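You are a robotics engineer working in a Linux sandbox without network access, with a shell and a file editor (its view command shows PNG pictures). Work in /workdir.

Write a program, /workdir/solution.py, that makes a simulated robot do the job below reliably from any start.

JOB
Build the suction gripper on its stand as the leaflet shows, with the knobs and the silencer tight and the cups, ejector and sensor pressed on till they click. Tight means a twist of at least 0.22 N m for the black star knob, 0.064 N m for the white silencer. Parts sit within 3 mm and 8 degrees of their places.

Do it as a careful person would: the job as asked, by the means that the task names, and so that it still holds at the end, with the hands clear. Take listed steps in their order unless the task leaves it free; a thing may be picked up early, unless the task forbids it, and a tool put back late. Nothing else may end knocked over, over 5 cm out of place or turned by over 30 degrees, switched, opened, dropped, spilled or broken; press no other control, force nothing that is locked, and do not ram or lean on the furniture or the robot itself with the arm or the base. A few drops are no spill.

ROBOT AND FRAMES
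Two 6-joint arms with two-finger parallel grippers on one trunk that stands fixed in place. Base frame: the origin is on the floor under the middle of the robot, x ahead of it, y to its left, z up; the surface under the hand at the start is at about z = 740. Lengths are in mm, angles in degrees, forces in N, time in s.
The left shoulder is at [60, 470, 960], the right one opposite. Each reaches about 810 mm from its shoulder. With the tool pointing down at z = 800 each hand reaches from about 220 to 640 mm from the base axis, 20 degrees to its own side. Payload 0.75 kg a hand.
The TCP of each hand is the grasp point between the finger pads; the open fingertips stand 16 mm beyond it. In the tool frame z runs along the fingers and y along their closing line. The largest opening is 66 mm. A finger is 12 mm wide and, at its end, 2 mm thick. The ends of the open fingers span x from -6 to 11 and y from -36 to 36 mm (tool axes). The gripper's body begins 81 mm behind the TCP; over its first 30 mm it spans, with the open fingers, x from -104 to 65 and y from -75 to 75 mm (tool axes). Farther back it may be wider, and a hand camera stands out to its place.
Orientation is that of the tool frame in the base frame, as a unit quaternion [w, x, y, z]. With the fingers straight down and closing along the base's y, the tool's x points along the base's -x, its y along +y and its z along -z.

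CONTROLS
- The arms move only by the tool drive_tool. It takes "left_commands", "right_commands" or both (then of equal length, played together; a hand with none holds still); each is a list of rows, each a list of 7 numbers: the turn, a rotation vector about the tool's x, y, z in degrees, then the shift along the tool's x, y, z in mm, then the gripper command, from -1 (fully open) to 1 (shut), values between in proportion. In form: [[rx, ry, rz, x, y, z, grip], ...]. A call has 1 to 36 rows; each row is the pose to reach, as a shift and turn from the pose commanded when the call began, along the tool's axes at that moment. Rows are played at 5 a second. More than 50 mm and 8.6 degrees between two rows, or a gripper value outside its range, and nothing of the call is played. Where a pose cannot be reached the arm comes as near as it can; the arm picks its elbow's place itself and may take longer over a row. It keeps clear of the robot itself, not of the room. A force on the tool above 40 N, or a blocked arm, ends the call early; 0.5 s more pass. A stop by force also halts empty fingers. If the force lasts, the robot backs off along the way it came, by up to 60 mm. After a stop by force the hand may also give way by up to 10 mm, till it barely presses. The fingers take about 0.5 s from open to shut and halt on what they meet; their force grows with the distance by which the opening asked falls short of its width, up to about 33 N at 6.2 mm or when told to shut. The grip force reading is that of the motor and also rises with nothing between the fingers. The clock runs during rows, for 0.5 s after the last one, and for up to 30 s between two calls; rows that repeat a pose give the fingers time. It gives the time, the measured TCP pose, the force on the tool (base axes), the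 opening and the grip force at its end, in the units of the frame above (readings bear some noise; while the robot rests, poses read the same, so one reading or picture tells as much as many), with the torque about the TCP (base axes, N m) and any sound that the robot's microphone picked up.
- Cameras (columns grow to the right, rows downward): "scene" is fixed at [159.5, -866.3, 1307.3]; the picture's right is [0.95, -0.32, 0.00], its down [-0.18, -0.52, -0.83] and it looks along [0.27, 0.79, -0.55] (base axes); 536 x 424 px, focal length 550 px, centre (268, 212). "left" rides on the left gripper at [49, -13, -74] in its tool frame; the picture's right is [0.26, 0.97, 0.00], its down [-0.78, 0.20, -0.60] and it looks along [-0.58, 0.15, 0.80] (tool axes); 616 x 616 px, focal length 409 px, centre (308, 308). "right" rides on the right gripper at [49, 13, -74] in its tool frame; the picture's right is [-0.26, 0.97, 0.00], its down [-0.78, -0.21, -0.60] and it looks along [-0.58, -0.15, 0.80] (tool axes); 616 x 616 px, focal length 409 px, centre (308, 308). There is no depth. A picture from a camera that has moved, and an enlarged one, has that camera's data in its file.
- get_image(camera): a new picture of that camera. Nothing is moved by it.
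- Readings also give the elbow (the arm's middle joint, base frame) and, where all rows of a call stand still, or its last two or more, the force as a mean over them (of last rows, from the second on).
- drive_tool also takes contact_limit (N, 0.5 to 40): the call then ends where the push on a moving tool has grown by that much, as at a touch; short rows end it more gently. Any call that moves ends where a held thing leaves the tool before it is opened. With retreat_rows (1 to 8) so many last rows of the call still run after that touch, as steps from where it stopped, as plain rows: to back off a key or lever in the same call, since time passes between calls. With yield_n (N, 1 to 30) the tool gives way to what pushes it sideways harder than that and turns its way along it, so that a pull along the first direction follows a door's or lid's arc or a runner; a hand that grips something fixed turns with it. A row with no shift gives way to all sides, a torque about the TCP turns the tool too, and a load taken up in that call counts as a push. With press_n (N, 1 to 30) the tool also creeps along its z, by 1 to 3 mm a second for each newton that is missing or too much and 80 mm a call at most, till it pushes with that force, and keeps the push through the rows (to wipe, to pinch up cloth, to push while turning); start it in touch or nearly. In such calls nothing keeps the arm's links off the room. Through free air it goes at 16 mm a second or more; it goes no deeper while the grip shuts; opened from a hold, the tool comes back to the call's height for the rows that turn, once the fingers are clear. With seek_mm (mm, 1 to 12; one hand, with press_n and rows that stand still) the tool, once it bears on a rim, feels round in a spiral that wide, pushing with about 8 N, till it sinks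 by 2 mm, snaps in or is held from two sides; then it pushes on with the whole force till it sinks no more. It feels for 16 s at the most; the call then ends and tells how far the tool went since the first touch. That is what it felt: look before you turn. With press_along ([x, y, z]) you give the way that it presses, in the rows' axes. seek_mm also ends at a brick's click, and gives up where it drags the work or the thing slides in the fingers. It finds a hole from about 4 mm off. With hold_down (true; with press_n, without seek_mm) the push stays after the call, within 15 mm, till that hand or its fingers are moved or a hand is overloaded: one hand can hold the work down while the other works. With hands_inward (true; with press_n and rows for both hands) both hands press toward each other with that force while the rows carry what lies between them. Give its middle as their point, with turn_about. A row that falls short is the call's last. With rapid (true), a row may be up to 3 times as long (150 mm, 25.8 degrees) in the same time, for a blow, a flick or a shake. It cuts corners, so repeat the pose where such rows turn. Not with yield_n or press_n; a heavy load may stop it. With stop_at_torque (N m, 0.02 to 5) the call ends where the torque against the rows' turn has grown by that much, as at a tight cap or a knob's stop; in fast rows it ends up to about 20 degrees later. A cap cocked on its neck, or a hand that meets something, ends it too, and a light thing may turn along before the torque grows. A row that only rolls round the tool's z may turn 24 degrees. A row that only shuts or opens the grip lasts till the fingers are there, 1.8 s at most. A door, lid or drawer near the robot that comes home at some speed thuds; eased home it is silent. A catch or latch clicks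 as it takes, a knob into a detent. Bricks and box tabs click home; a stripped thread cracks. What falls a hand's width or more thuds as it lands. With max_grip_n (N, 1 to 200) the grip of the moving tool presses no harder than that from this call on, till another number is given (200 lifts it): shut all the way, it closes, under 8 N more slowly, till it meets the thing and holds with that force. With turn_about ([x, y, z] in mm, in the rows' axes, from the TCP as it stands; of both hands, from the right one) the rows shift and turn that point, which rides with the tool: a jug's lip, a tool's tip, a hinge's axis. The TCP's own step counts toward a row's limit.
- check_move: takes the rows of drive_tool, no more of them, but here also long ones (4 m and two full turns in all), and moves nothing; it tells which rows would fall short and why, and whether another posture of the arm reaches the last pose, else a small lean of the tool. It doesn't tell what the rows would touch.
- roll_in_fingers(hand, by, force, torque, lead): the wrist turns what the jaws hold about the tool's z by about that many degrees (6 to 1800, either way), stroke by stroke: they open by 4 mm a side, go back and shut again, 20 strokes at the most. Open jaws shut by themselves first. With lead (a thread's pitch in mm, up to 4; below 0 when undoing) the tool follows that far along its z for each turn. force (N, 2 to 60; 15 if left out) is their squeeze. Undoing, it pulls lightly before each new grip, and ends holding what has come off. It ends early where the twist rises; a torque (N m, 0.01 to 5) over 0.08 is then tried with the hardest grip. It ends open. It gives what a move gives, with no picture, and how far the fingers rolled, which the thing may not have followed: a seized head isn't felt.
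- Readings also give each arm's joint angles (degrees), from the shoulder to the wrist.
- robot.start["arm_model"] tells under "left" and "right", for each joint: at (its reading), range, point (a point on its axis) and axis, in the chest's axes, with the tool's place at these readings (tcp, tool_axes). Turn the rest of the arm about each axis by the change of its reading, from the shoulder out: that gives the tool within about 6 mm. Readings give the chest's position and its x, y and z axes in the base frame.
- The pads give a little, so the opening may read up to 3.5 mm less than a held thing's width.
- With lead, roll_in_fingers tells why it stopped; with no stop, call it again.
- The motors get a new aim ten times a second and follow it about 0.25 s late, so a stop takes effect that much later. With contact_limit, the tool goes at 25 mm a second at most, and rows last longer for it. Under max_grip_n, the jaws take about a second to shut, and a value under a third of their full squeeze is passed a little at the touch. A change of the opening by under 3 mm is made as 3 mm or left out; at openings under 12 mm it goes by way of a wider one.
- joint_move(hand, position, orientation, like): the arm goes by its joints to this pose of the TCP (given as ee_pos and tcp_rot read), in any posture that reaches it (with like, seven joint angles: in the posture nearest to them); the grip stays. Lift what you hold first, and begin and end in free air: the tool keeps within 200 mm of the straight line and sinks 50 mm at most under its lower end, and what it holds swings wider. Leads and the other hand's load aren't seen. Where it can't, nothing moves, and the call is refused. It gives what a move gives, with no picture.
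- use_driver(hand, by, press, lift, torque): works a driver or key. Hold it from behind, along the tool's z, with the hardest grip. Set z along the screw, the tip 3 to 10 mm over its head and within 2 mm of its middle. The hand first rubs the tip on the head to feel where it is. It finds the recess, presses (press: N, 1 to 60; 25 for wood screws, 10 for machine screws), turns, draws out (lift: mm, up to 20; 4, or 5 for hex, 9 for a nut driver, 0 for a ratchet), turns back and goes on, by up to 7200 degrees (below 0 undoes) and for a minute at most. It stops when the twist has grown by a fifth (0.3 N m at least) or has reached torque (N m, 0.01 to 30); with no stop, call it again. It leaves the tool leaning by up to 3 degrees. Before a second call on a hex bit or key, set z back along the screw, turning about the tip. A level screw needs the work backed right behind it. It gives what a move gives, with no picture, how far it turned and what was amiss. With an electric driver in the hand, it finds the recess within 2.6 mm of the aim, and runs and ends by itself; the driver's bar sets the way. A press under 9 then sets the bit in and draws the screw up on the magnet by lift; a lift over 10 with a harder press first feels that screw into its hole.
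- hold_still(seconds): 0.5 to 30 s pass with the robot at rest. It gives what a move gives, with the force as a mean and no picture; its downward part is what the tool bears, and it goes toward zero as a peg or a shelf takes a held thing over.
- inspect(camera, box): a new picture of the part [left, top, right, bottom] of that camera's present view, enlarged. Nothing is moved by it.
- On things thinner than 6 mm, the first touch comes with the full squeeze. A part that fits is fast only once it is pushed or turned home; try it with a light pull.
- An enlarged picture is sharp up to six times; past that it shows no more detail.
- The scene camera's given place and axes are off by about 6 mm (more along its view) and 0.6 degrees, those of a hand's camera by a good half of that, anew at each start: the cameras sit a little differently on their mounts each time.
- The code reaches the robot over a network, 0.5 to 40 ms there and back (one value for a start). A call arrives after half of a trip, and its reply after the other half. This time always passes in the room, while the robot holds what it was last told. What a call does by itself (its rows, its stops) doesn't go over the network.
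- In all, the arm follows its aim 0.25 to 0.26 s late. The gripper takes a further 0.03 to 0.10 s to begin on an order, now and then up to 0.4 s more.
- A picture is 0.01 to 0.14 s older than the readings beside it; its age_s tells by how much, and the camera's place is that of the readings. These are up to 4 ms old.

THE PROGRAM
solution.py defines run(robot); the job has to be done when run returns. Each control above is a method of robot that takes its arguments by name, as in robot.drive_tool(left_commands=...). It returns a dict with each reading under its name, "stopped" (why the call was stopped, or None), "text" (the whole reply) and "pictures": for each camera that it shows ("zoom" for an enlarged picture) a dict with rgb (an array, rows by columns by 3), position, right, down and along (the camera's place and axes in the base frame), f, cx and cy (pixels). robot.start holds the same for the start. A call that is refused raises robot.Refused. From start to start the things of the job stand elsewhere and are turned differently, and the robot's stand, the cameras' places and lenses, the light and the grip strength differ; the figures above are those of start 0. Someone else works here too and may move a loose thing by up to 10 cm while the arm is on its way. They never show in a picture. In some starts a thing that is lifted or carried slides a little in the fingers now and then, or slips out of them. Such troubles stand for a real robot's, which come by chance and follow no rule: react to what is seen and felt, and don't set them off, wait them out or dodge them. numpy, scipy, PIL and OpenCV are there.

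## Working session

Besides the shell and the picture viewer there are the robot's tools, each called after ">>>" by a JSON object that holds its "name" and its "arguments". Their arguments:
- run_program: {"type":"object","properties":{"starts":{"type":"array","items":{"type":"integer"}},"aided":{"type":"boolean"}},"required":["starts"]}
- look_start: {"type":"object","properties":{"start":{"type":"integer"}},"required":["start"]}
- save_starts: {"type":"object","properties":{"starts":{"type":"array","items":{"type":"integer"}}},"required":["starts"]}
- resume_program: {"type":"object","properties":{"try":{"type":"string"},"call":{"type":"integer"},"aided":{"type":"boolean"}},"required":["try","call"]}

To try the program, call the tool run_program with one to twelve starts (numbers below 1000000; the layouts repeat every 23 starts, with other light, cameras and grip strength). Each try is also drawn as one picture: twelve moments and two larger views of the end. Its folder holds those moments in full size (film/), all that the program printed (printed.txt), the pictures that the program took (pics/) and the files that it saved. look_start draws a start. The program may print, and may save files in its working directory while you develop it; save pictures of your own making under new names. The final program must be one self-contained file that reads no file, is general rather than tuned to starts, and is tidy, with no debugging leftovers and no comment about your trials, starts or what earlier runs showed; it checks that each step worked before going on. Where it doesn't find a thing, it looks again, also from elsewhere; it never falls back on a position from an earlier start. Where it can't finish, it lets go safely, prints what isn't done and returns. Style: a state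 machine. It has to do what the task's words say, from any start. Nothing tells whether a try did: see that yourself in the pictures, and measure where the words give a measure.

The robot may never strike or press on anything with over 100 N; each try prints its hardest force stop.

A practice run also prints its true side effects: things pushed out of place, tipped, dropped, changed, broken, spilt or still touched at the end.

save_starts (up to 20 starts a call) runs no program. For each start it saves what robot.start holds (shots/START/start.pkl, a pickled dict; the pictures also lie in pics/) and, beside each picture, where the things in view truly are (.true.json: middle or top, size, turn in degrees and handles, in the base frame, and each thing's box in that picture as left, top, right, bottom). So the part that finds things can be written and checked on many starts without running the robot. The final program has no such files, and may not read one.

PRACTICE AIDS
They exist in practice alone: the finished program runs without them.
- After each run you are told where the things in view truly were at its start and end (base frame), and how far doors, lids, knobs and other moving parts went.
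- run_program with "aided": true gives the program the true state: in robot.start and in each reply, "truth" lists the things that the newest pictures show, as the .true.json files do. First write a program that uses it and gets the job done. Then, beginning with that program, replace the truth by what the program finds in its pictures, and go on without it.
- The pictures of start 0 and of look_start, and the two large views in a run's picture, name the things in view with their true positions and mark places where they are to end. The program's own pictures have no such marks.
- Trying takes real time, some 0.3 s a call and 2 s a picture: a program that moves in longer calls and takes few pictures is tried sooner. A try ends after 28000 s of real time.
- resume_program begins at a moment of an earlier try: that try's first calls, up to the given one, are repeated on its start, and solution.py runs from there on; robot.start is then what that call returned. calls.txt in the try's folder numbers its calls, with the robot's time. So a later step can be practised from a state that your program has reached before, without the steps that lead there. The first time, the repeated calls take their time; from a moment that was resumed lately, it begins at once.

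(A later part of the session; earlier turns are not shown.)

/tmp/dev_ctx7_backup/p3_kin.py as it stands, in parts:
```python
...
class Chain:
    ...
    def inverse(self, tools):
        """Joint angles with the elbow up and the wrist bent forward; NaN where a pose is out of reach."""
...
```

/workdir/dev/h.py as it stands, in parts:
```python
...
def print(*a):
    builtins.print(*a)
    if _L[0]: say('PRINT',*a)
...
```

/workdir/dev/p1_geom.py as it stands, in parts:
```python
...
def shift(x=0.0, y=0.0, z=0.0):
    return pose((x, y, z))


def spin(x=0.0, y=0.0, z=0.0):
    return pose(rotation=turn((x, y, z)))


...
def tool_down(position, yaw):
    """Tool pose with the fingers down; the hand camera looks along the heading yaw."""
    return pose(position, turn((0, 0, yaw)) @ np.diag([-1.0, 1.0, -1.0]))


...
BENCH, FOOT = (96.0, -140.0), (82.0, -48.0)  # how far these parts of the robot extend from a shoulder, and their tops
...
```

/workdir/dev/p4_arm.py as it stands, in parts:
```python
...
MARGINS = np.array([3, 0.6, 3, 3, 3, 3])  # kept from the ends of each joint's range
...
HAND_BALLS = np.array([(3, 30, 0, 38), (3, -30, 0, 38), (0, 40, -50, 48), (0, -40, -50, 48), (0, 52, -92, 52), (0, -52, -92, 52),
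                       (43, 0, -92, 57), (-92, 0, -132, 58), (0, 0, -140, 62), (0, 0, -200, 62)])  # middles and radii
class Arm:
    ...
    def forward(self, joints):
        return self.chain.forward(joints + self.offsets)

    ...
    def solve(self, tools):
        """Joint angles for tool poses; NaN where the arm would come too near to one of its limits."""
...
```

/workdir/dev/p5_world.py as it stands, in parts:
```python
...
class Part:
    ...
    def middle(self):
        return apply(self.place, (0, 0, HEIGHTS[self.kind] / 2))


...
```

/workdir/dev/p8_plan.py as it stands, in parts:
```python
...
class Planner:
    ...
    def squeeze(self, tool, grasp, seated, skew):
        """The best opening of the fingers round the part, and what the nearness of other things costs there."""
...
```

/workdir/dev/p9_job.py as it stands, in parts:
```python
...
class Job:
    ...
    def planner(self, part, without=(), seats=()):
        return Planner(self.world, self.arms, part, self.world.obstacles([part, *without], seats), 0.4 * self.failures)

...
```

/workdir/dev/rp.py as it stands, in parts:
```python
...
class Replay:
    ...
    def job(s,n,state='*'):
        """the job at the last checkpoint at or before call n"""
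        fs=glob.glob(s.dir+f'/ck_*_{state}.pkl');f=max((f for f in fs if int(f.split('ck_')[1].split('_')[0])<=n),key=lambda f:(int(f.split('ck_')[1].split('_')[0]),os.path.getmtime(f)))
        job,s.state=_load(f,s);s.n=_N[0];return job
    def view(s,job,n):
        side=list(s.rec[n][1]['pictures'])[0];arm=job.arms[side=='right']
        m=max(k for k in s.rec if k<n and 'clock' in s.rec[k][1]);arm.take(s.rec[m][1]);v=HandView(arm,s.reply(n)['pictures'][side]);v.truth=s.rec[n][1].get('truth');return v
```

```bash
cd /workdir; cat dev/t66.py; echo ------; cat dev/t67.py; echo -----; cat dev/x6.py; echo -----; cat dev/p3_kin.py dev/p7_travel.py; ls runs/040_start9 | head -30; cat dev/rp.py
```

```text
from rp import *
import dv
dv.say=dv.note=lambda *a:None
R=Replay('037_start9');job=R.job(728,'approach');p=job.part;w=job.world;print(p.kind,p.place.round(1),[(q.kind,q.middle.round()) for q in w.loose])
a=job.arms[1];print(a.offsets,a.chain.shoulder)
import collections
rows=[]
for lean in (0,15,22,30,38,45,52,60):
  for yaw in range(0,360,15):
   for sg in (1,-1):
    t=tool_down((185,-413,747),yaw)@spin(y=sg*lean)@shift(-2.5,0,-11.5);j=a.chain.inverse(t)-a.offsets
    tools=a.chain.forward(j)
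    x,y,z=np.moveaxis(tools[...,:3,:3]@HAND_BALLS[:,:3].T+tools[...,:3,3:]-a.chain.shoulder[:,None],-2,0)
    g=np.minimum.reduce([np.hypot(np.maximum(out-e,0),np.maximum(z-top,0)) for out,(e,top) in((x,BENCH),(np.hypot(x,y),FOOT))])-HAND_BALLS[:,3]
    lim=np.all((j>a.chain.limits[:,0]+MARGINS)&(j<a.chain.limits[:,1]-MARGINS))
    rows.append((round(g.min()),int(g.argmin()),sg*lean,yaw,j.round().tolist(),bool(lim)))
for r in sorted([r for r in rows if r[-1]],reverse=True)[:14]: print(r)
print(job.plan());w.loose=[q for q in w.loose if q.kind!='sensor'];m=job.plan();print(m and (m.grasp.lean,m.cost,m.seated))
ims=[]
for n in [n for n in sorted(R.rec) if n<45 and R.rec[n][0]=='get_image']+[725,728]:
    v=R.view(job,n);px=v.pixels((180,-414,746))
    if v.inside(px,-5) and v.arm.side=='right':
        j2=R.job(44,'choose');j2.world.loose=[];f=j2.world.observe(v)
        print(n,px,[(q.kind,q.middle.round().tolist(),round(q.doubt),round(q.support,2),round(q.shown,2),round(q.match,2)) for q in f if q.middle[0]<210]);ims.append(cv2.resize(v.rgb,(400,400)))
Image.fromarray(np.hstack(ims[-4:])).save('/workdir/m.png')
------
from rp import *
import dv,re
dv.say=dv.note=lambda *a:None
R=Replay('037_start9');job=R.job(728,'approach')
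for n in (33,37,728):
    v=R.view(job,n);j2=R.job(44,'choose');j2.world.loose=[];f=j2.world.observe(v)
    print(n,[(q.kind,q.middle.round().tolist(),round(q.doubt),round(q.support,2),round(q.shown,2),round(q.match,2)) for q in f if q.middle[0]<210])
for d in sorted(glob.glob('/workdir/runs/037*')):
    R=Replay(d);out=[]
    for l in open(d+'/log.txt'):
        t=l.strip()
        if not l.startswith(' '): st=t.split()[0];kind=t.split()[-2]
        elif re.match(r'\d+ pic',t) and st=='verify' and kind=='spring':
            n=int(t.split()[0]);job=R.job(n-1,'verify');v=R.view(job,n);seat=job.measure_seat(v)
            body=[(SHAPES['spring'],inv(v.camera)@seat)]
            on,near=v.hidden(body,5),v.hidden(body,40)
            g=(v.looks[...,0]<-0.16)&(v.looks[...,1]>-0.1)
            out.append(f'{n}:{g[on].mean():.2f}/{g[on].sum()/max(g[near].sum(),1):.2f}')
    print(d[-8:],*out)
-----
import re
def run(robot):
    out=[];rng=np.random.default_rng(0)
    a=Arm(robot,'right');T0=a.chain.forward(a.joints);n=0
    def probe(T):
        pre=shift(x=60,z=120)@T
        if np.isnan(a.solve(pre)[0]): pre=shift(z=60)@T
        rows=[[*map(float,step_vector(inv(T0)@X)),-1.0] for X in (pre,T)]
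        return robot.check_move(right_commands=rows)['text']
    while len(out)<700:
        far=rng.random()<0.45
        p=np.array([rng.uniform(200,420),rng.uniform(-50,300),rng.uniform(750,950)]) if far else np.array([rng.uniform(160,300),rng.uniform(-600,50),rng.uniform(750,950)])
        T=tool_down(p,rng.uniform(-180,180))@spin(y=rng.uniform(-45,45))
        j=a.solve(T)
        if np.isnan(j[0]) or abs(j[5]-j[0]*0)>170: continue
        out.append((T,j,probe(T)))
    pickle.dump(out,open('probe.pkl','wb'))
    for T,j,t in out[:3]: builtins.print(t[:300])
-----


# ---------------------------------------------------------------- arm kinematics

JOINTS = [0, 1, 3, 4, 5, 6]  # the moving ones among the seven that are read


def turns(axis, angles):
    """Rotation matrices about one coordinate axis (0, 1 or 2) for an array of angles."""
    angles = np.radians(angles)
    i, j = (axis + 1) % 3, (axis + 2) % 3
    result = np.zeros(np.shape(angles) + (3, 3))
    result[..., axis, axis] = 1
    result[..., i, i] = result[..., j, j] = np.cos(angles)
    result[..., j, i], result[..., i, j] = np.sin(angles), -np.sin(angles)
    return result


class Chain:
    """Closed-form kinematics of one arm: waist, shoulder, elbow and a spherical wrist. Works on arrays of poses."""

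    def __init__(self, model, chest):
        home, self.limits, axes, points = (np.array(model[key], float)[JOINTS] for key in ("at", "range", "axis", "point"))
        self.shoulder = points[1] + chest
        tool = pose(np.array(model["tcp"]) + chest, nearest_rotation(model["tool_axes"]))
        upper, fore = points[2] - points[1], points[4] - points[2]
        self.upper, self.fore = norm(upper), norm(fore)
        self.wrist = apply(inv(tool), points[4] + chest)
        waist = heading(points[4] - points[1])
        plane = turns(2, waist)
        self.signs = np.sign((axes * [EZ, plane[:, 1], plane[:, 1], fore, plane[:, 1], tool[:3, 2]]).sum(1))
        first, second = (-heading((link @ plane)[::2]) for link in (upper, fore))
        self.zero = np.r_[waist, first, second - first, self.signs[3:] * home[3:]] - self.signs * home
        self.flange = np.eye(3)
        self.flange = self.forward(home)[:3, :3].T @ tool[:3, :3]

    def links(self, joints):
        """Places of the elbow and the wrist, and the forearm's axes."""
        angles = self.zero + self.signs * joints
        plane = turns(2, angles[..., 0])
        forearm = plane @ turns(1, angles[..., 1] + angles[..., 2])
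        elbow = self.shoulder + self.upper * (plane @ turns(1, angles[..., 1]))[..., 0]
        return elbow, elbow + self.fore * forearm[..., 0], forearm

    def forward(self, joints):
        angles = self.zero + self.signs * joints
        _, wrist, forearm = self.links(joints)
        rotation = forearm @ turns(0, angles[..., 3]) @ turns(1, angles[..., 4]) @ turns(0, angles[..., 5]) @ self.flange
        result = np.zeros(wrist.shape[:-1] + (4, 4))
        result[..., :3, :3], result[..., :3, 3], result[..., 3, 3] = rotation, wrist - rotation @ self.wrist, 1
        return result

    def inverse(self, tools):
        """Joint angles with the elbow up and the wrist bent forward; NaN where a pose is out of reach."""
        reach = tools[..., :3, 3] + tools[..., :3, :3] @ self.wrist - self.shoulder
        distance = norm(reach, axis=-1)
        waist = np.degrees(np.arctan2(reach[..., 1], reach[..., 0]))
        slope = -np.degrees(np.arcsin(reach[..., 2] / distance))
        cosines = [(a ** 2 + distance ** 2 - b ** 2) / (2 * a * distance)
                   for a, b in ((self.upper, self.fore), (self.fore, self.upper))]
        first, second = np.degrees(np.arccos(np.where(np.abs(cosines) <= 1, cosines, np.nan)))
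        forearm = turns(2, waist) @ turns(1, slope + second)
        hand = np.swapaxes(forearm, -1, -2) @ tools[..., :3, :3] @ self.flange.T
        wrist = np.degrees([np.arctan2(hand[..., 1, 0], -hand[..., 2, 0]), np.arccos(np.clip(hand[..., 0, 0], -1, 1)),
                            np.arctan2(hand[..., 0, 1], hand[..., 0, 2])])
        return wrap((np.stack([waist, slope - first, first + second, *wrist], axis=-1) - self.zero) * self.signs)


# ---------------------------------------------------------------- ways through free air

SIGHT = unit(np.array([-0.3, 0.0, 1.0]))  # a line of sight that the fingers leave free, in the tool frame
BERTH = 25.0  # clearance for fast moves, in which the soft joints cut corners


def facing(arm, point, lean=0.0, roll=0.0, sway=0.0):
    """Tool pose at a point: leaning away from the shoulder, swayed sideways and rolled about the fingers."""
    return tool_down(point, heading(point - arm.chain.shoulder)) @ spin(y=-lean) @ spin(x=sway) @ spin(z=roll)


def viewpoint(arm, point, distance, lean=0.0, roll=0.0, sway=0.0):
    """Tool pose from which the camera sees a point at a distance."""
    return facing(arm, point, lean, roll, sway) @ shift(*-arm.mount[:3, 3] - distance * SIGHT)


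def carried_points(arm):
    """Points on the hand and on its load, in the tool frame."""
    points = hand_points(max(arm.width, arm.opening))
    return points if arm.load is None else np.vstack([points, apply(arm.load.place, SKINS[arm.load.kind])])


def room(obstacles, points, enough):
    """Clearance of points from the obstacles and from the table."""
    return obstacles.clearance(points, min(enough, points[:, 2].min() - TABLE))


def lifted(arm, joints, height):
    """Joint angles for the tool raised to a height, and drawn in as far as the arm's reach asks."""
    tool = arm.forward(joints)
    tool[2, 3] = max(tool[2, 3], height)
    inward = unit((arm.chain.shoulder - tool[:3, 3]) * (1, 1, 0))
    options = arm.solve(np.array([shift(*inward * way) @ tool for way in range(0, 160, 8)]))
    options = options[np.isfinite(options[:, 0])]
    return options[0] if len(options) else joints


def route(arm, goal, obstacles):
    """Joint waypoints that go up, across at the lowest height that leaves a wide berth, and down."""
    points, ways = carried_points(arm), []
    heights = arm.forward(np.array([arm.joints, goal]))[:, 2, 3]
    for height in [0] + [heights.min() + more for more in (40, 70, 100, 140, 190, 250, 320)]:
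        start, end = (lifted(arm, joints, height) for joints in (arm.joints, goal))
        path = np.linspace(start, end, int(abs(end - start) @ [0.5, 0.4, 0.4, 0.2, 0.2, 0.1]) + 2)
        berth = min(room(obstacles, apply(tool, points), BERTH) for tool in arm.forward(path))
        ways.append((berth - 10 * (not arm.in_the_clear(path[1:]).all()), height, start, end))
        if ways[-1][0] >= BERTH:
            break
    waypoints = [arm.joints, *max(ways)[2:], goal]
    return [b for a, b in zip(waypoints, waypoints[1:]) if abs(b - a).max() > 0.01] or [goal]
calls.txt
ck_102_align.pkl
ck_108_insert.pkl
ck_110_screw.pkl
ck_193_release.pkl
ck_196_verify.pkl
ck_197_approach.pkl
ck_197_choose.pkl
ck_199_grasp.pkl
ck_207_align.pkl
ck_214_insert.pkl
ck_218_screw.pkl
ck_219_release.pkl
ck_222_verify.pkl
ck_223_retake.pkl
ck_231_screw.pkl
ck_311_release.pkl
ck_314_verify.pkl
ck_315_approach.pkl
ck_315_choose.pkl
ck_319_grasp.pkl
ck_325_align.pkl
ck_328_set_down.pkl
ck_332_release.pkl
ck_335_check_spot.pkl
ck_336_approach.pkl
ck_338_grasp.pkl
ck_344_align.pkl
ck_350_insert.pkl
ck_354_press.pkl
"""offline replay of a recorded run"""
from dv import *
exec(compile(open(os.path.dirname(os.path.abspath(__file__))+'/h.py').read(),'h.py','exec'))
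np.set_printoptions(precision=2,suppress=True,linewidth=170)
def folder(run): return run if '/' in run else sorted(glob.glob(f'/workdir/runs/{run}*'))[0]
class Replay:
    class Refused(Exception): pass
    def __init__(s,run):
        s.dir=folder(run);s.start=pickle.load(open(s.dir+'/start.pkl','rb'));s.rec={n:(k,r) for n,k,r in pickle.load(open(s.dir+'/rec.pkl','rb'))[0]};s.n=0
        fs=sorted((f for f in glob.glob(s.dir+'/pics/*.png') if not f.split('/')[-1].startswith('000')),key=lambda f:int(f.split('/')[-1].split('_')[0]))
        have=[(n,c) for n,(_,r) in s.rec.items() for c in r.get('pictures',{})];s.files=dict(zip(have,fs[len(fs)-len(have):]))
    def reply(s,n):
        r=dict(s.rec[n][1]);r['pictures']={c:dict(p,rgb=np.array(Image.open(s.files[n,c]).convert('RGB'))) for c,p in r.get('pictures',{}).items()};return r
    def __getattr__(s,k):
        def call(**kw):
            s.n+=1;assert s.rec[s.n][0]==k,(s.n,k,s.rec[s.n][0]);return s.reply(s.n)
        return call
    def job(s,n,state='*'):
        """the job at the last checkpoint at or before call n"""
        fs=glob.glob(s.dir+f'/ck_*_{state}.pkl');f=max((f for f in fs if int(f.split('ck_')[1].split('_')[0])<=n),key=lambda f:(int(f.split('ck_')[1].split('_')[0]),os.path.getmtime(f)))
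        job,s.state=_load(f,s);s.n=_N[0];return job
    def view(s,job,n):
        side=list(s.rec[n][1]['pictures'])[0];arm=job.arms[side=='right']
        m=max(k for k in s.rec if k<n and 'clock' in s.rec[k][1]);arm.take(s.rec[m][1]);v=HandView(arm,s.reply(n)['pictures'][side]);v.truth=s.rec[n][1].get('truth');return v
```

```bash
cd /workdir; cat dev/p4_arm.py; cat dev/p5_world.py
```

```text
# ---------------------------------------------------------------- moving an arm

OPEN = 66.0  # widest opening of the fingers
REACH = 596.0  # farthest that the wrist is sent from the shoulder
STIFF = 584.0  # beyond this, the joints' friction can read as a force that stops a move
MARGINS = np.array([3, 0.6, 3, 3, 3, 3])  # kept from the ends of each joint's range
SLACK = np.array([0.3, 0.5, 0.55, 0.2, 0.25, 0.25])  # how far friction lets each joint trail its command
STIFFNESS = np.array([43, 265, 227, 10, 37, 10])  # of each joint, in N m per radian
HAND_BALLS = np.array([(3, 30, 0, 38), (3, -30, 0, 38), (0, 40, -50, 48), (0, -40, -50, 48), (0, 52, -92, 52), (0, -52, -92, 52),
                       (43, 0, -92, 57), (-92, 0, -132, 58), (0, 0, -140, 62), (0, 0, -200, 62)])  # middles and radii


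class Arm:
    """One arm with its fingers and its camera. Poses are true ones; joint angles are those that the motors read."""

    def __init__(self, robot, side):
        self.robot, self.side = robot, side
        self.chain = Chain(robot.start["arm_model"][side], np.round(robot.start["chest position"]))
        self.offsets = np.zeros(6)  # true joint angles minus read ones
        self.bound = np.inf  # how far to the left the hand may go
        self.unsnapped = False  # whether a push fit under this hand has yet to click
        self.take(robot.start)
        self.given_mount = inv(self.chain.forward(self.joints)) @ View(robot.start["pictures"][side]).read
        self.mount = self.seen_mount = self.given_mount  # the camera in the tool frame
        self.gains = np.ones(3)
        self.command = self.joints
        self.sense = np.zeros(6)  # the way that each joint moved last
        self.opening = OPEN
        self.load = None  # the part in the fingers, placed in the tool frame

    def take(self, reply):
        self.reply = reply
        for sound in re.findall("pop|click|snap", str(reply.get("heard"))):
            self.unsnapped = sound == "pop"
        w, x, y, z = reply[self.side + "_tcp_rot"]
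        self.position = reply[self.side + "_ee_pos"]
        self.joints = self.chain.inverse(pose(self.position, Rotation.from_quat([x, y, z, w]).as_matrix()))
        read = np.array(reply[self.side + "_joint angles"])[JOINTS]
        if not abs(self.joints - read).max() < 1:
            self.joints = read
        self.width = reply[self.side + "_grip_width"]
        return reply

    def forward(self, joints):
        return self.chain.forward(joints + self.offsets)

    @property
    def tool(self):
        return self.forward(self.joints)

    @property
    def load_solids(self):
        return squashed(self.load.kind, self.width, self.load.place[1, :3])

    def stretch(self, tools):
        """Distance from the shoulder to the wrist."""
        return norm(tools[..., :3, 3] + tools[..., :3, :3] @ self.chain.wrist - self.chain.shoulder, axis=-1)

    def in_the_clear(self, joints):
        """Whether the hand keeps clear of the bench that carries the arms, of its own arm's foot and of the wall."""
        tools = self.chain.forward(joints)
        x, y, z = np.moveaxis(tools[..., :3, :3] @ HAND_BALLS[:, :3].T + tools[..., :3, 3:] - self.chain.shoulder[:, None], -2, 0)
        gaps = [np.hypot(np.maximum(out - extent, 0), np.maximum(z - top, 0))
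                for out, (extent, top) in ((x, BENCH), (np.hypot(x, y), FOOT))]
        return np.all(np.minimum.reduce([*gaps, self.bound - self.chain.shoulder[1] - y]) > HAND_BALLS[:, 3], axis=-1)

    def solve(self, tools):
        """Joint angles for tool poses; NaN where the arm would come too near to one of its limits."""
        joints = self.chain.inverse(tools) - self.offsets
        free = np.all((joints > self.chain.limits[:, 0] + MARGINS) & (joints < self.chain.limits[:, 1] - MARGINS), axis=-1)
        free &= (joints[..., 4] > 8) & (joints[..., 2] < 162) & (abs(joints[..., 3]) < 110)
        free &= (abs(joints[..., 5]) < 100) | (joints[..., 4] < 100)
        free &= (self.stretch(tools) < REACH) & self.in_the_clear(joints)
        return np.where(free[..., None], joints, np.nan)

    def lag(self, joints):
        """How far the command has to lead each joint, against friction and the arm's weight."""
        leverage = max(0.0, norm((self.chain.links(joints)[1] - self.chain.shoulder)[:2]) - 300) / 275
        return self.sense * SLACK + leverage * np.array([0, 0.35 * self.sense[1] - 0.75, 0, 0, 0, 0])

    def recover_command(self, share=1.0):
        """Infers the command that the robot holds from where its joints have come to rest."""
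        self.command = self.command + share * (self.joints + self.lag(self.joints) - self.command)

    def play(self, commands, **options):
        """Sends joint commands, one for each row, in as few calls as the rows allow."""
        commands = list(commands)
        while commands:
            origin, rows = inv(self.chain.forward(self.command)), []
            while commands and len(rows) < 36 and (not rows or norm(rows[-1][:3]) < 158):
                last = commands.pop(0)
                rows.append([*map(float, step_vector(origin @ self.chain.forward(last))), 1 - 2 * self.opening / OPEN])
            self.take(self.robot.drive_tool(**{self.side + "_commands": rows}, **options))
            self.command = last
            if self.reply["stopped"]:
                self.command, self.sense = self.joints, np.zeros(6)
                return False
        return True

    def between(self, start, end, speed):
        """Joint commands from start to end that begin and finish gently; speed is in mm a row."""
        tools = self.chain.forward(np.linspace(start, end, 9))
        steps = np.array([step_vector(inv(a) @ b) for a, b in zip(tools, tools[1:])])
        length = 8 * max(norm(steps[:, 3:], axis=1).max() / speed, norm(steps[:, :3], axis=1).max() / 6.5)
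        shares = np.linspace(0, 1, int(1.5 * length) + 2)[1:, None]
        return list(start + (end - start) * shares ** 2 * (3 - 2 * shares))

    def follow(self, waypoints):
        """Moves through joint waypoints and comes to rest; the last of several legs goes slowly."""
        commands, last, command = [], self.joints, self.command
        for joints in waypoints:
            moving, final = abs(joints - last) > 0.3, joints is waypoints[-1]
            self.sense = np.where(moving, np.sign(joints - last), self.sense)
            speed = 22.0 if final and self.forward(joints)[2, 3] < TABLE + 150 else 45.0
            commands += self.between(command, joints + self.lag(joints), speed)
            commands += commands[-1:] * (5 if final else 2)
            last, command = joints, commands[-1]
        arrived = self.play(commands)
        if arrived:
            self.recover_command(moving)
        return arrived

    def settle(self, target, direction, tolerance=0.9):
        """Comes to rest on the target, with every joint arriving the way it will go on along the direction."""
        goal, before = (self.chain.inverse(shift(*-back * direction) @ target) - self.offsets for back in (0, 3))
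        motion = 6 * (goal - before)
        sense = np.where(motion < -0.1, -1.0, 1.0)
        wind = sense * np.maximum(abs(motion), 0.7)
        for attempt in range(6):
            self.sense = -sense
            commands = self.between(self.command, goal - wind + self.lag(goal), 30.0)
            self.sense = sense
            commands += commands[-1:] + [goal - wind * share + self.lag(goal) for share in (0.6, 0.3, 0.1, 0, 0, 0)]
            arrived = self.play(commands)
            miss = self.tool[:3, 3] - target[:3, 3]
            if not arrived and self.stretch(target) < STIFF:
                return False
            self.recover_command(arrived * (0.6 if attempt else 0.9))
            if arrived and norm(np.cross(miss, direction)) < tolerance * (1 + 0.1 * attempt) and abs(miss @ direction) < 3.5:
                return True
        return norm(miss) < 4

    def advance(self, way, speed=6.0, **options):
        """Shifts the tool in a straight line; joints that turn back take up their slack, idle ones are relaxed."""
        shares = np.linspace(0, 1, int(norm(way) / speed) + 2)
        path = self.chain.inverse(np.array([shift(*way * share) @ self.tool for share in shares]))
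        path = path[np.isfinite(path[:, 0])]
        motion, command = path[-1] - path[0], self.command - self.lag(self.joints)
        self.sense = np.where(abs(motion) > 0.012 * norm(way), np.sign(motion), np.clip(self.sense, -0.3, 0.3))
        commands = list(command + self.lag(self.joints) + path[1:] - path[0]) or [self.command]
        return self.play(commands + commands[-1:] * 2, **options)

    def descend(self, target, speed=5.0, nudges=1):
        """Goes straight down to the height of a tool pose; gives how far above it the tool has stayed."""
        for attempt in range(1 + nudges):
            short = self.tool[2, 3] - target[2, 3]
            if short < 0.7 or not self.advance(-EZ * (min(short, 3.0) if attempt else short), speed):
                break
        return self.tool[2, 3] - target[2, 3]

    def nudge(self, goal):
        """Brings the joints that have stayed short of nearby angles there, without a wind-up."""
        short = np.clip((goal - self.joints) / 0.25, -1, 1)
        self.sense = 0.6 * short
        if self.play(np.linspace(self.command, goal + self.lag(goal), 3)[[1, 2, 2, 2]]):
            self.recover_command(0.7 * (abs(short) == 1))

    def bearing(self, force):
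        """How far beyond its place each joint has to be sent, by its softness, for the tool to bear straight down."""
        levers = self.forward(self.joints + np.eye(6))[:, 2, 3] - self.tool[2, 3]
        return -force * levers * np.degrees(1) ** 2 / 1000 / STIFFNESS

    def relax(self, force=0.0):
        """Takes back whatever the command asks beyond carrying the arm's weight and bearing down with a force."""
        self.sense = np.zeros(6)
        self.play(np.linspace(self.command, self.joints + self.lag(self.joints) + self.bearing(force), 4)[1:])

    def push_home(self, forces):
        """Bears straight down harder and harder until it clicks."""
        start, beyond, last = self.command, self.bearing(1.0), 0
        for force in forces:
            if not self.unsnapped or not self.play(start + np.outer([*np.linspace(last, force, 6)[1:], force, force, force], beyond)):
                break
            last = force
        self.relax()

    def trace(self, path, stride, force=0.0, **options):
        """Follows a path of joint angles, with a row for every so many of its points, and bears down with a force."""
        commands, path = [], path[np.int32(np.linspace(0, len(path) - 1, (len(path) - 2) // stride + 2))]
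        beyond = self.bearing(force)
        for last, joints in zip([path[0], *path], path):
            self.sense = np.clip((joints - last) / 0.2, -1, 1)
            commands.append(joints + self.lag(joints) + beyond)
        return self.play(commands[1:] + commands[-1:], rapid=True, **options)

    @property
    def twist(self):
        """The torque on the tool against a clockwise roll, in N m."""
        return -self.tool[:3, 2] @ self.reply[self.side + "_moment"]

    def set_opening(self, opening, **options):
        self.opening = float(np.clip(opening, 0, OPEN))
        self.play([self.command] * 2, **options)

    def picture(self):
        return HandView(self, self.robot.get_image(camera=self.side)["pictures"][self.side])


class HandView(View):
    """A picture of a hand's camera, with the state of the arm that took it."""

    def __init__(self, arm, picture):
        super().__init__(picture, arm.gains)
        self.arm, self.width = arm, arm.width
        self.joints = arm.chain.inverse(pose(arm.position, (self.read @ inv(arm.given_mount))[:3, :3]))
        if not abs(self.joints - arm.joints).max() < 3:
            self.joints = arm.joints
        self.fingers = finger_tips(self.width + 2) + finger_roots(self.width)

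    @property
    def tool(self):
        return self.arm.forward(self.joints)

    @property
    def camera(self):
        return self.tool @ self.arm.mount

    def bodies(self, things=()):
        """The fingers and the given (solids, pose) things of the base frame, in the camera's frame."""
        to_camera = inv(self.camera)
        return [(self.fingers, inv(self.arm.mount))] + [(solids, to_camera @ place) for solids, place in things]

    def hidden(self, bodies, margin):
        """Mask of the pixels that lie on the bodies or within a margin of them."""
        grid = np.stack(np.meshgrid(*(np.arange(1.5, side, 4) for side in self.size)), axis=-1)
        mask = np.uint8(self.cast(bodies, grid.reshape(-1, 2)) >= 0).reshape(grid.shape[:2])
        mask = cv2.resize(mask, tuple(self.size), interpolation=cv2.INTER_NEAREST)
        return cv2.dilate(mask, cv2.getStructuringElement(cv2.MORPH_ELLIPSE, (2 * margin + 1,) * 2)) > 0

    def pixels(self, points):
        return self.project(apply(inv(self.camera), points))

    def on_level(self, pixels, height):
        """Where the rays through the pixels meet a level plane."""
        camera = self.camera
        rays = self.rays(pixels) @ camera[:3, :3].T
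        return camera[:3, 3] + rays * (height - camera[2, 3]) / np.minimum(rays[..., 2:], -1e-3)


# ---------------------------------------------------------------- what is where

CELL = 10.0  # the table is mapped in cells of this size
CELLS = np.stack(np.broadcast_arrays(np.arange(170, 800, CELL)[:, None], np.arange(-640, 690, CELL), TABLE), axis=-1)
TABLE_END = 650.0  # the table reaches this far to either side of the stand, and a wall stands beyond its left end
TABLE_COLOUR = np.array([145.0, 152.0, 148.5])  # each camera is balanced to show the table like this


class Part:
    def __init__(self, kind, place):
        self.kind, self.place = kind, place

    @property
    def body(self):
        return SHAPES[self.kind], self.place

    @property
    def middle(self):
        return apply(self.place, (0, 0, HEIGHTS[self.kind] / 2))


class Obstacles:
    """Convex solids in the base frame, for clearance checks."""

    def __init__(self, bodies):
        corners = [apply(place, solid.corners) for solids, place in bodies for solid in solids]
        self.low, self.high = (np.array([pick(c, 0) for c in corners]).reshape(-1, 3) for pick in (np.min, np.max))
        self.planes = [solid.planes @ inv(place) for solids, place in bodies for solid in solids]

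    def clearance(self, points, enough):
        """The least distance of the points from the solids, if that is less than enough."""
        gap = enough
        overlap = (self.high > points.min(0) - gap) & (self.low < points.max(0) + gap)
        for index in np.flatnonzero(overlap.all(1)):
            near = points[points[:, 2] < self.high[index, 2] + gap]
            near = near[np.all((near > self.low[index] - gap) & (near < self.high[index] + gap), axis=1)]
            if len(near):
                gap = min(gap, (near @ self.planes[index][:, :3].T + self.planes[index][:, 3]).max(1).min())
        return gap


class World:
    """What is known of the stand, the leaflet, the table and the parts."""

    def __init__(self, bench):
        self.bench, self.stand, self.leaflet = bench, None, None
        self.loose, self.fitted = [], {}
        self.sights = []  # pictures of the stand with their fits
        self.seen, self.table = np.zeros((2, *CELLS.shape[:2]), bool)

    def furniture(self):
        things = [(STAND, self.stand), (LEAFLET, self.leaflet), (ARM_BENCH, self.bench)]
        return [thing for thing in things if thing[1] is not None] + [part.body for part in self.fitted.values()]

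    def obstacles(self, without=(), seats=()):
        """All but some loose parts, and with the given seats filled."""
        return Obstacles(self.furniture() + [part.body for part in self.loose if part not in without]
                         + [(SHAPES[seat.kind], self.seat_pose(seat)) for seat in seats])

    def seat_pose(self, seat):
        if seat.base in self.fitted:
            return self.fitted[seat.base].place @ seat.place
        return (self.seat_pose(SEATS[seat.base]) if seat.base else self.stand) @ seat.place

    def observe(self, view):
        """Brings the map of the table and the list of loose parts up to date; gives the parts in the picture."""
        finder = Finder(view, self)
        shown, pixels = self.cells_in(view)
        dark = cv2.morphologyEx(np.uint8(finder.looks[..., 2] < -0.15), cv2.MORPH_OPEN, np.ones((45, 45)))
        self.seen |= shown & (view.sample(dark, pixels) == 0)
        self.table |= shown & (view.sample(np.uint8(finder.bare & finder.near & ~finder.plate), pixels) > 0)
        unconfirmed, found = list(self.loose), []
        for part in finder.search():
            alike = [old for old in unconfirmed if old.kind == part.kind]
            old = min(alike, key=lambda old: norm(old.middle - part.middle), default=None)
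            if old is None or norm(old.middle - part.middle) > (60 if part.kind == "arm" else 16):
                self.loose.append(part)
                old = part
            else:
                unconfirmed.remove(old)
                if part.doubt < max(1.2 * old.doubt, 330):
                    vars(old).update(vars(part))
            found.append(old)
        for old in unconfirmed:
            if finder.is_gone(old) or any(norm(old.middle - part.middle) < 12 and part.doubt < old.doubt for part in found):
                self.loose.remove(old)
        return found

    def calibrate(self):
        """Finds the stand's place and the arms' joint offsets and camera mounts that explain all pictures of the stand."""
        arms = list(dict.fromkeys(view.arm for view, _ in self.sights))
        noise = np.diag(np.square([0.08, 0.08, 0.08, 0.4, 0.4, 0.4]))
        weights = [np.linalg.inv(np.linalg.cholesky(np.linalg.inv(fit.information) + noise)) for _, fit in self.sights]
        first, beam = self.stand, shift(z=BEAM)

        def errors(values):
            self.stand, priors = first @ pose((*values[:2], 0), turn(values[2] * EZ)), [values[:3] / 100]
            for arm, (offsets, change) in zip(arms, values[3:].reshape(-1, 2, 6)):
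                tips = shift(*apply(inv(arm.seen_mount), TIP))
                arm.offsets, arm.mount = offsets, arm.seen_mount @ tips @ step(change) @ inv(tips)
                priors += [offsets / 3, change / (0.4, 0.4, 0.4, 0.1, 0.12, 0.8)]
            misses = [weight @ step_vector(inv(view.camera @ fit.place @ beam) @ self.stand @ beam)
                      for (view, fit), weight in zip(self.sights, weights)]
            return np.concatenate(misses + priors)

        start = np.concatenate([np.zeros(3)] + [np.r_[arm.offsets, np.zeros(6)] for arm in arms])
        errors(least_squares(errors, start, loss="soft_l1", f_scale=2, xtol=1e-4).x)

    def find_leaflet(self, views):
        """Searches behind the stand for the outline of a sheet that is brighter and warmer than its surroundings."""
        width, rise = SHEET[0] / 2 * EY, unit(SHEET_RISE)
        shares = np.linspace(0.05, 0.95, 8)[:, None]
        rims = [(-width + 2 * shares * width, rise)] + [(side * width + shares * SHEET_RISE, -side * EY) for side in (1, -1)]
        inner, outer = (np.vstack([rim + side * 7 * inward for rim, inward in rims]) for side in (1, -1))
        feet = np.array([(x, y, 0) for x in np.arange(160, 400, 6.0) for y in np.arange(-180, 181, 6.0)])
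        yaws = np.arange(-16, 17, 2.0)
        merit = np.zeros((len(yaws), len(feet)))
        for view in views:
            paper = cv2.GaussianBlur(view.looks @ np.float32([1.5, 0.5, 1]), (0, 0), 1.0)
            paper[view.hidden(view.bodies([(STAND, self.stand)]), 4)] = np.nan
            paper[[0, -1]] = paper[:, [0, -1]] = np.nan
            for row, yaw in zip(merit, yaws):
                inside, outside = (view.sample(paper, view.pixels(apply(self.stand, feet[:, None] + apply(spin(z=yaw), rim))))
                                   for rim in (inner, outer))
                row += np.nansum(np.tanh((inside - outside) / 0.1), axis=1)
        best, foot = np.unravel_index(merit.argmax(), merit.shape)
        self.leaflet = self.stand @ pose(feet[foot], turn(yaws[best] * EZ))

    def off_plate(self, points):
        """How far points lie outside the edge of the stand's plate, seen from above."""
        return (abs(apply(inv(self.stand), points)[..., :2]) - (90, 180)).max(-1)

    def in_range(self, points, margin=0.0):
        """Whether points lie in the region round the stand that is searched for parts."""
        return np.all(abs(apply(inv(self.stand), points)[..., :2] - (110, 0)) < np.add((310, TABLE_END), margin), axis=-1)

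    def wanted(self):
        """The cells where parts can lie in sight: not under the stand, nor behind the leaflet."""
        beside = (self.off_plate(CELLS) > 10) & self.in_range(CELLS, -15)
        on_leaflet = apply(inv(self.leaflet), CELLS)
        behind = (on_leaflet[..., 0] > -15) & (abs(on_leaflet[..., 1]) < SHEET[0] / 2 + 15 + 0.4 * on_leaflet[..., 0])
        return beside & ~behind

    def cells_in(self, view):
        """Which cells of the table a picture shows well, and their pixels."""
        pixels = view.pixels(CELLS)
        sight = view.camera[:3, 3] - CELLS
        shown = view.inside(pixels, 16) & (norm(sight, axis=-1) < np.minimum(640, 1.7 * sight[..., 2]))
        hidden = view.hidden(view.bodies(), 16) | view.hidden(view.bodies(self.furniture()), 4)
        return shown & (view.sample(np.uint8(hidden), pixels) == 0), pixels

    def balance(self, views):
        """Sets one camera's colour gains by the table beside the stand."""
        beside = np.all(abs(apply(inv(self.stand), CELLS)[..., :2] - (40, 0)) < (160, 400), axis=-1)
        colours = []
        for view in views:
            shown, pixels = self.cells_in(view)
            colours.append(view.sample(view.rgb, pixels)[shown & beside])
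        views[0].arm.gains = TABLE_COLOUR / np.median(np.vstack(colours), axis=0)
        for view in views:
            view.balance(view.arm.gains)


def find_mount(views):
    """The place of a hand's camera in the tool frame, from the open fingers that all its pictures share."""
    view, shared = copy.copy(views[0]), np.percentile([each.rgb for each in views], 70, axis=0)
    guess, tips = inv(view.arm.given_mount), finger_tips(OPEN, "black")

    def refine(start, reaches):
        return Fit(view, tips, guess, [0.35, 0.35, 0.35, 4, 4, 4], [(finger_roots(OPEN), start)], reaches, start=start)

    view.rgb = np.clip(shared, *np.outer((0.45, 0.7), np.median(shared, axis=(0, 1))))
    view.balance(view.arm.gains)
    fits = [refine(refine(shift(*move) @ guess, (24, 14, 8)).place, (4, 2)) for move in itertools.product((-7, 0, 7), repeat=3)]
    view.rgb = shared
    view.balance(view.arm.gains)
    return inv(refine(max(fits, key=lambda fit: fit.support - 0.2 * fit.error).place, (3, 2, 2)).place)


def find_stand(view):
    """Searches a picture for the black ring and frame on the beam and fits the whole stand there."""
    size, half = 1.5, 50
    grid = np.stack(np.broadcast_arrays(np.arange(150, 700, size), np.arange(-480, 480, size)[:, None], TABLE + BEAM + 4), -1)
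    light = view.sample(view.light, view.pixels(grid))
    around = cv2.morphologyEx(light, cv2.MORPH_CLOSE, np.ones((11, 11)))
    lines = cv2.GaussianBlur((around - light) / (around + 30), (0, 0), 1.5)
    window = (2 * half + 1,) * 2
    level = np.sqrt(np.maximum(cv2.blur(lines ** 2, window) - cv2.blur(lines, window) ** 2, 0) + 4e-4)[half:-half, half:-half]
    marks = [(x, FRAME_Y + y, 0) for x, y in ((13, 30), (-13, 30), (-13, -30), (13, -30))] + [(0, RING_Y, 0)]
    found = []
    for yaw in range(0, 360, 5):
        *frame, ring = np.int32(np.round(apply(spin(z=yaw), marks)[:, :2] / size + half))
        pattern = cv2.circle(cv2.polylines(np.zeros(window, np.float32), [np.array(frame)], True, 1.0, 2), tuple(ring), 8, 1.0, 3)
        pattern = cv2.GaussianBlur(pattern, (0, 0), 1.5)
        _, score, _, (column, row) = cv2.minMaxLoc(cv2.matchTemplate(lines, pattern, cv2.TM_CCOEFF) / level / pattern.std())
        found.append((score, yaw, *grid[row + half, column + half, :2]))
    _, yaw, x, y = max(found)
    guess = inv(view.camera) @ pose((x, y, TABLE), turn(yaw * EZ))
    fit = Fit(view, STAND, guess, [5, 5, 5, 5, 5, 20], view.bodies(), (12, 9, 6, 4, 3, 2), shift(z=BEAM))
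    return fit if fit.support > 0.6 and fit.count > 120 else None
```

```bash
cd /workdir; grep -n "BENCH\|FOOT" dev/p1_geom.py; grep -n "PALM" dev/p1_geom.py; ls runs/040_start9 | grep approach | sort -t_ -k2 -n | tail -6; tail -30 runs/040_start9/log.txt | cut -c1-200; cat runs/040_start9/printed.txt | tail -20
```

```text
205:BENCH, FOOT = (96.0, -140.0), (82.0, -48.0)  # how far these parts of the robot extend from a shoulder, and their tops
206:ARM_BENCH = [box("unknown", (-100, BENCH[0]), (-600, 600), (BENCH[1] - 80, BENCH[1]))]
151:PALM = surface([box("unknown", (-24, 24), (-77, 77), (-112, -78)), box("unknown", (20, 66), (-24, 24), (-112, -79)),
159:    return np.vstack([finger, finger * (1, -1, 1), PALM])
ck_670_approach.pkl
ck_694_approach.pkl
ck_716_approach.pkl
ck_725_approach.pkl
ck_733_approach.pkl
ck_741_approach.pkl
search right near collar @731
  732 1440s drive r right_c=18 p[269.7, -363.8, 1017.4] F[-4.83, -3.61, -2.62] M[0.09, -0.02, 0.1] w66.0 g0.1  
  733 pic r
choose right near collar @733
approach right near collar @733
      PRINT right near collar, approach: no grasp is within reach
recover right near collar @733
  734 1443s drive r right_c=2 p[270.0, -363.6, 1017.6] F[-4.29, -3.36, -2.0] M[0.07, -0.04, 0.09] w66.0 g0.2  
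  735 1445s drive r right_c=8 p[269.9, -364.1, 1048.9] F[0.6, 0.59, -4.38] M[0.06, -0.08, 0.01] w66.0 g0.1  
look_round right near collar @735
  736 1449s drive r right_c=19 p[143.5, -408.7, 954.4] F[2.9, 1.27, 3.03] M[0.01, 0.12, 0.02] w66.0 g0.0  
  737 pic r
  738 1457s drive r right_c=29 p[193.2, -453.3, 956.0] F[-3.73, 1.48, -1.9] M[-0.1, 0.08, -0.07] w66.0 g0.0  
  739 pic r
choose right near collar @739
search right near collar @739
  740 1463s drive r right_c=19 p[278.5, -383.0, 993.1] F[-5.5, -3.46, -2.51] M[0.13, -0.1, 0.08] w66.0 g0.0  
  741 pic r
choose right near collar @741
approach right near collar @741
      PRINT right near collar, approach: no grasp is within reach
recover right near collar @741
  742 1466s drive r right_c=2 p[278.8, -382.8, 993.4] F[-5.1, -3.14, -1.92] M[0.16, -0.09, 0.07] w66.0 g0.1  
  743 1468s drive r right_c=8 p[278.4, -382.9, 1023.6] F[0.42, 0.46, -4.61] M[0.09, -0.14, -0.04] w66.0 g0.1  
finish right near collar @743
  744 1471s drive r right_c=13 p[297.3, -469.6, 1083.5] F[4.0, 1.09, 1.31] M[-0.07, 0.11, -0.13] w66.0 g0.1  
  745 1473s drive l left_co=6 p[288.0, 478.3, 1081.8] F[-2.65, 1.37, -3.83] M[-0.06, 0.08, -0.08] w35.9 g0.1  
report right near collar @745
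      PRINT Not done: right near collar, left far cup, left near cup, right far cup, right near cup.
      PRINT done 745 14 cpu 120 MB 355
right near collar, approach: no grasp is within reach
right near collar, approach: no grasp is within reach
right near collar, approach: no grasp is within reach
right near collar, approach: no grasp is within reach
Not done: right near collar, left far cup, left near cup, right far cup, right near cup.
done 745 14 cpu 120 MB 355
```

```bash
cd /workdir/dev; sed -n 140,162p p1_geom.py; cat > t68.py <<'E'
from rp import *
import dv
dv.say=dv.note=lambda *a:None
R=Replay('040_start9');job=R.job(741,'approach');p=job.part;w=job.world;print(p.kind,p.place.round(1),[(q.kind,q.middle.round()) for q in w.loose])
a=job.arms[1];print(a.offsets,a.chain.shoulder)
pl=job.planner(p)
keys=sorted(map(tuple,np.argwhere(np.isfinite(pl.picks))),key=pl.picks.__getitem__)
print(len(keys))
for k in keys[:12]:
    g=pl.grasps[k[2]];t=pl.sources[k[1]]@pl.holds[k[2],k[3]]
    print(k,g.lean,g.pad,pl.picks[k],pl.squeeze(t,g,False,0),a.solve(t).round())
rows=[]
for lean in (0,15,22,30,38,45,52,60):
  for yaw in range(0,360,15):
   for sg in (1,-1):
    t=tool_down((*p.middle[:2],747),yaw)@spin(y=sg*lean)@shift(-2.5,0,-11.5);j=a.chain.inverse(t)-a.offsets
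    tools=a.chain.forward(j)
    x,y,z=np.moveaxis(tools[...,:3,:3]@HAND_BALLS[:,:3].T+tools[...,:3,3:]-a.chain.shoulder[:,None],-2,0)
    g=np.minimum.reduce([np.hypot(np.maximum(out-e,0),np.maximum(z-top,0)) for out,(e,top) in((x,BENCH),(np.hypot(x,y),FOOT))])-HAND_BALLS[:,3]
    lim=np.all((j>a.chain.limits[:,0]+MARGINS)&(j<a.chain.limits[:,1]-MARGINS))
    rows.append((round(g.min()),int(g.argmin()),sg*lean,yaw,j.round().tolist(),bool(lim),tools[:3,3].round().tolist()))
for r in sorted([r for r in rows if r[5]],reverse=True)[:14]: print(r)
print(a.chain.limits)
Image.fromarray(np.hstack([R.view(job,n).rgb.astype(np.uint8) for n in (737,739)])).save('/workdir/m.png')
E
python3 t68.py
```

```text
    root = [(x, y, -40.0) for x in (-21.7, 19.3) for y in (5.7, 26.3)]
    return [Solid(material, [(x, side * (width / 2 + y), z) for x, y, z in tip + root]) for side in (1, -1)]


def finger_roots(width):
    """The thick ends of both fingers, which hide the lower part of a hand camera's picture."""
    section = [(-24, -36), (19, -38), (27, -43), (31, -52), (28, -62), (-24, -78), (18, -78)]
    return [Solid("unknown", [(x, side * (width / 2 + y), z) for x, z in section for y in (5, 30)]) for side in (1, -1)]


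FINGER = np.vstack([surface(finger_tips(0)[:1], 4.0), surface(finger_roots(0)[:1], 10.0)])
PALM = surface([box("unknown", (-24, 24), (-77, 77), (-112, -78)), box("unknown", (20, 66), (-24, 24), (-112, -79)),
                box("unknown", (41, 57), (-21, 21), (-80, -72)), box("unknown", (-106, -20), (-25, 25), (-145, -100)),
                rod("unknown", 42, -240, -112, sides=8)], 12.0)


def hand_points(width):
    """Points on the hand's surface in the tool frame."""
    finger = FINGER + (0, width / 2, 0)
    return np.vstack([finger, finger * (1, -1, 1), PALM])


# ---------------------------------------------------------------- the stand and the parts
collar [[   1.     0.     0.   180.5]
 [  -0.     1.    -0.  -413.7]
 [  -0.     0.     1.   740. ]
 [   0.     0.     0.     1. ]] [('cup', array([ 544., -284.,  755.])), ('cup', array([525., 197., 754.])), ('cup', array([442., 324., 754.])), ('cup', array([ 363., -496.,  755.])), ('ejector', array([ 182., -364.,  751.])), ('collar', array([ 181., -414.,  746.]))]
[-0.78 -0.23  0.32  0.43  1.45 -2.44] [  60. -470.  960.]
0
(-1, 1, 60, 0, [11.0, 42.0, 125.0, 9.0, 71.0, 5.0], True, [195.0, -413.0, 745.0])
(-1, 1, 52, 0, [12.0, 36.0, 130.0, 9.0, 64.0, 5.0], True, [195.0, -413.0, 747.0])
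(-2, 1, 45, 0, [12.0, 31.0, 135.0, 9.0, 57.0, 6.0], True, [195.0, -413.0, 749.0])
(-2, 1, 38, 0, [13.0, 26.0, 139.0, 9.0, 50.0, 6.0], True, [195.0, -412.0, 751.0])
(-3, 1, 30, 0, [15.0, 21.0, 145.0, 10.0, 42.0, 7.0], True, [194.0, -412.0, 753.0])
(-9, 1, 60, 345, [2.0, 42.0, 128.0, 15.0, 69.0, 6.0], True, [194.0, -416.0, 745.0])
(-9, 1, 52, 345, [3.0, 36.0, 133.0, 15.0, 62.0, 6.0], True, [194.0, -416.0, 747.0])
(-9, 0, 60, 15, [20.0, 42.0, 124.0, 3.0, 72.0, 3.0], True, [195.0, -409.0, 745.0])
(-9, 0, 52, 15, [20.0, 37.0, 129.0, 3.0, 65.0, 4.0], True, [195.0, -409.0, 747.0])
(-9, 0, 45, 15, [20.0, 32.0, 134.0, 3.0, 58.0, 4.0], True, [195.0, -409.0, 749.0])
(-10, 1, 45, 345, [4.0, 31.0, 137.0, 15.0, 55.0, 7.0], True, [194.0, -416.0, 749.0])
(-10, 1, 38, 345, [6.0, 26.0, 141.0, 16.0, 49.0, 8.0], True, [194.0, -416.0, 751.0])
(-10, 0, 38, 15, [21.0, 27.0, 138.0, 3.0, 51.0, 4.0], True, [194.0, -409.0, 751.0])
(-10, 0, 30, 15, [21.0, 21.0, 144.0, 4.0, 43.0, 4.0], True, [194.0, -409.0, 753.0])
[[-175.  175.]
 [-104.   70.]
 [   2.  178.]
 [-175.  175.]
 [-105.  126.]
 [-175.  175.]]
```

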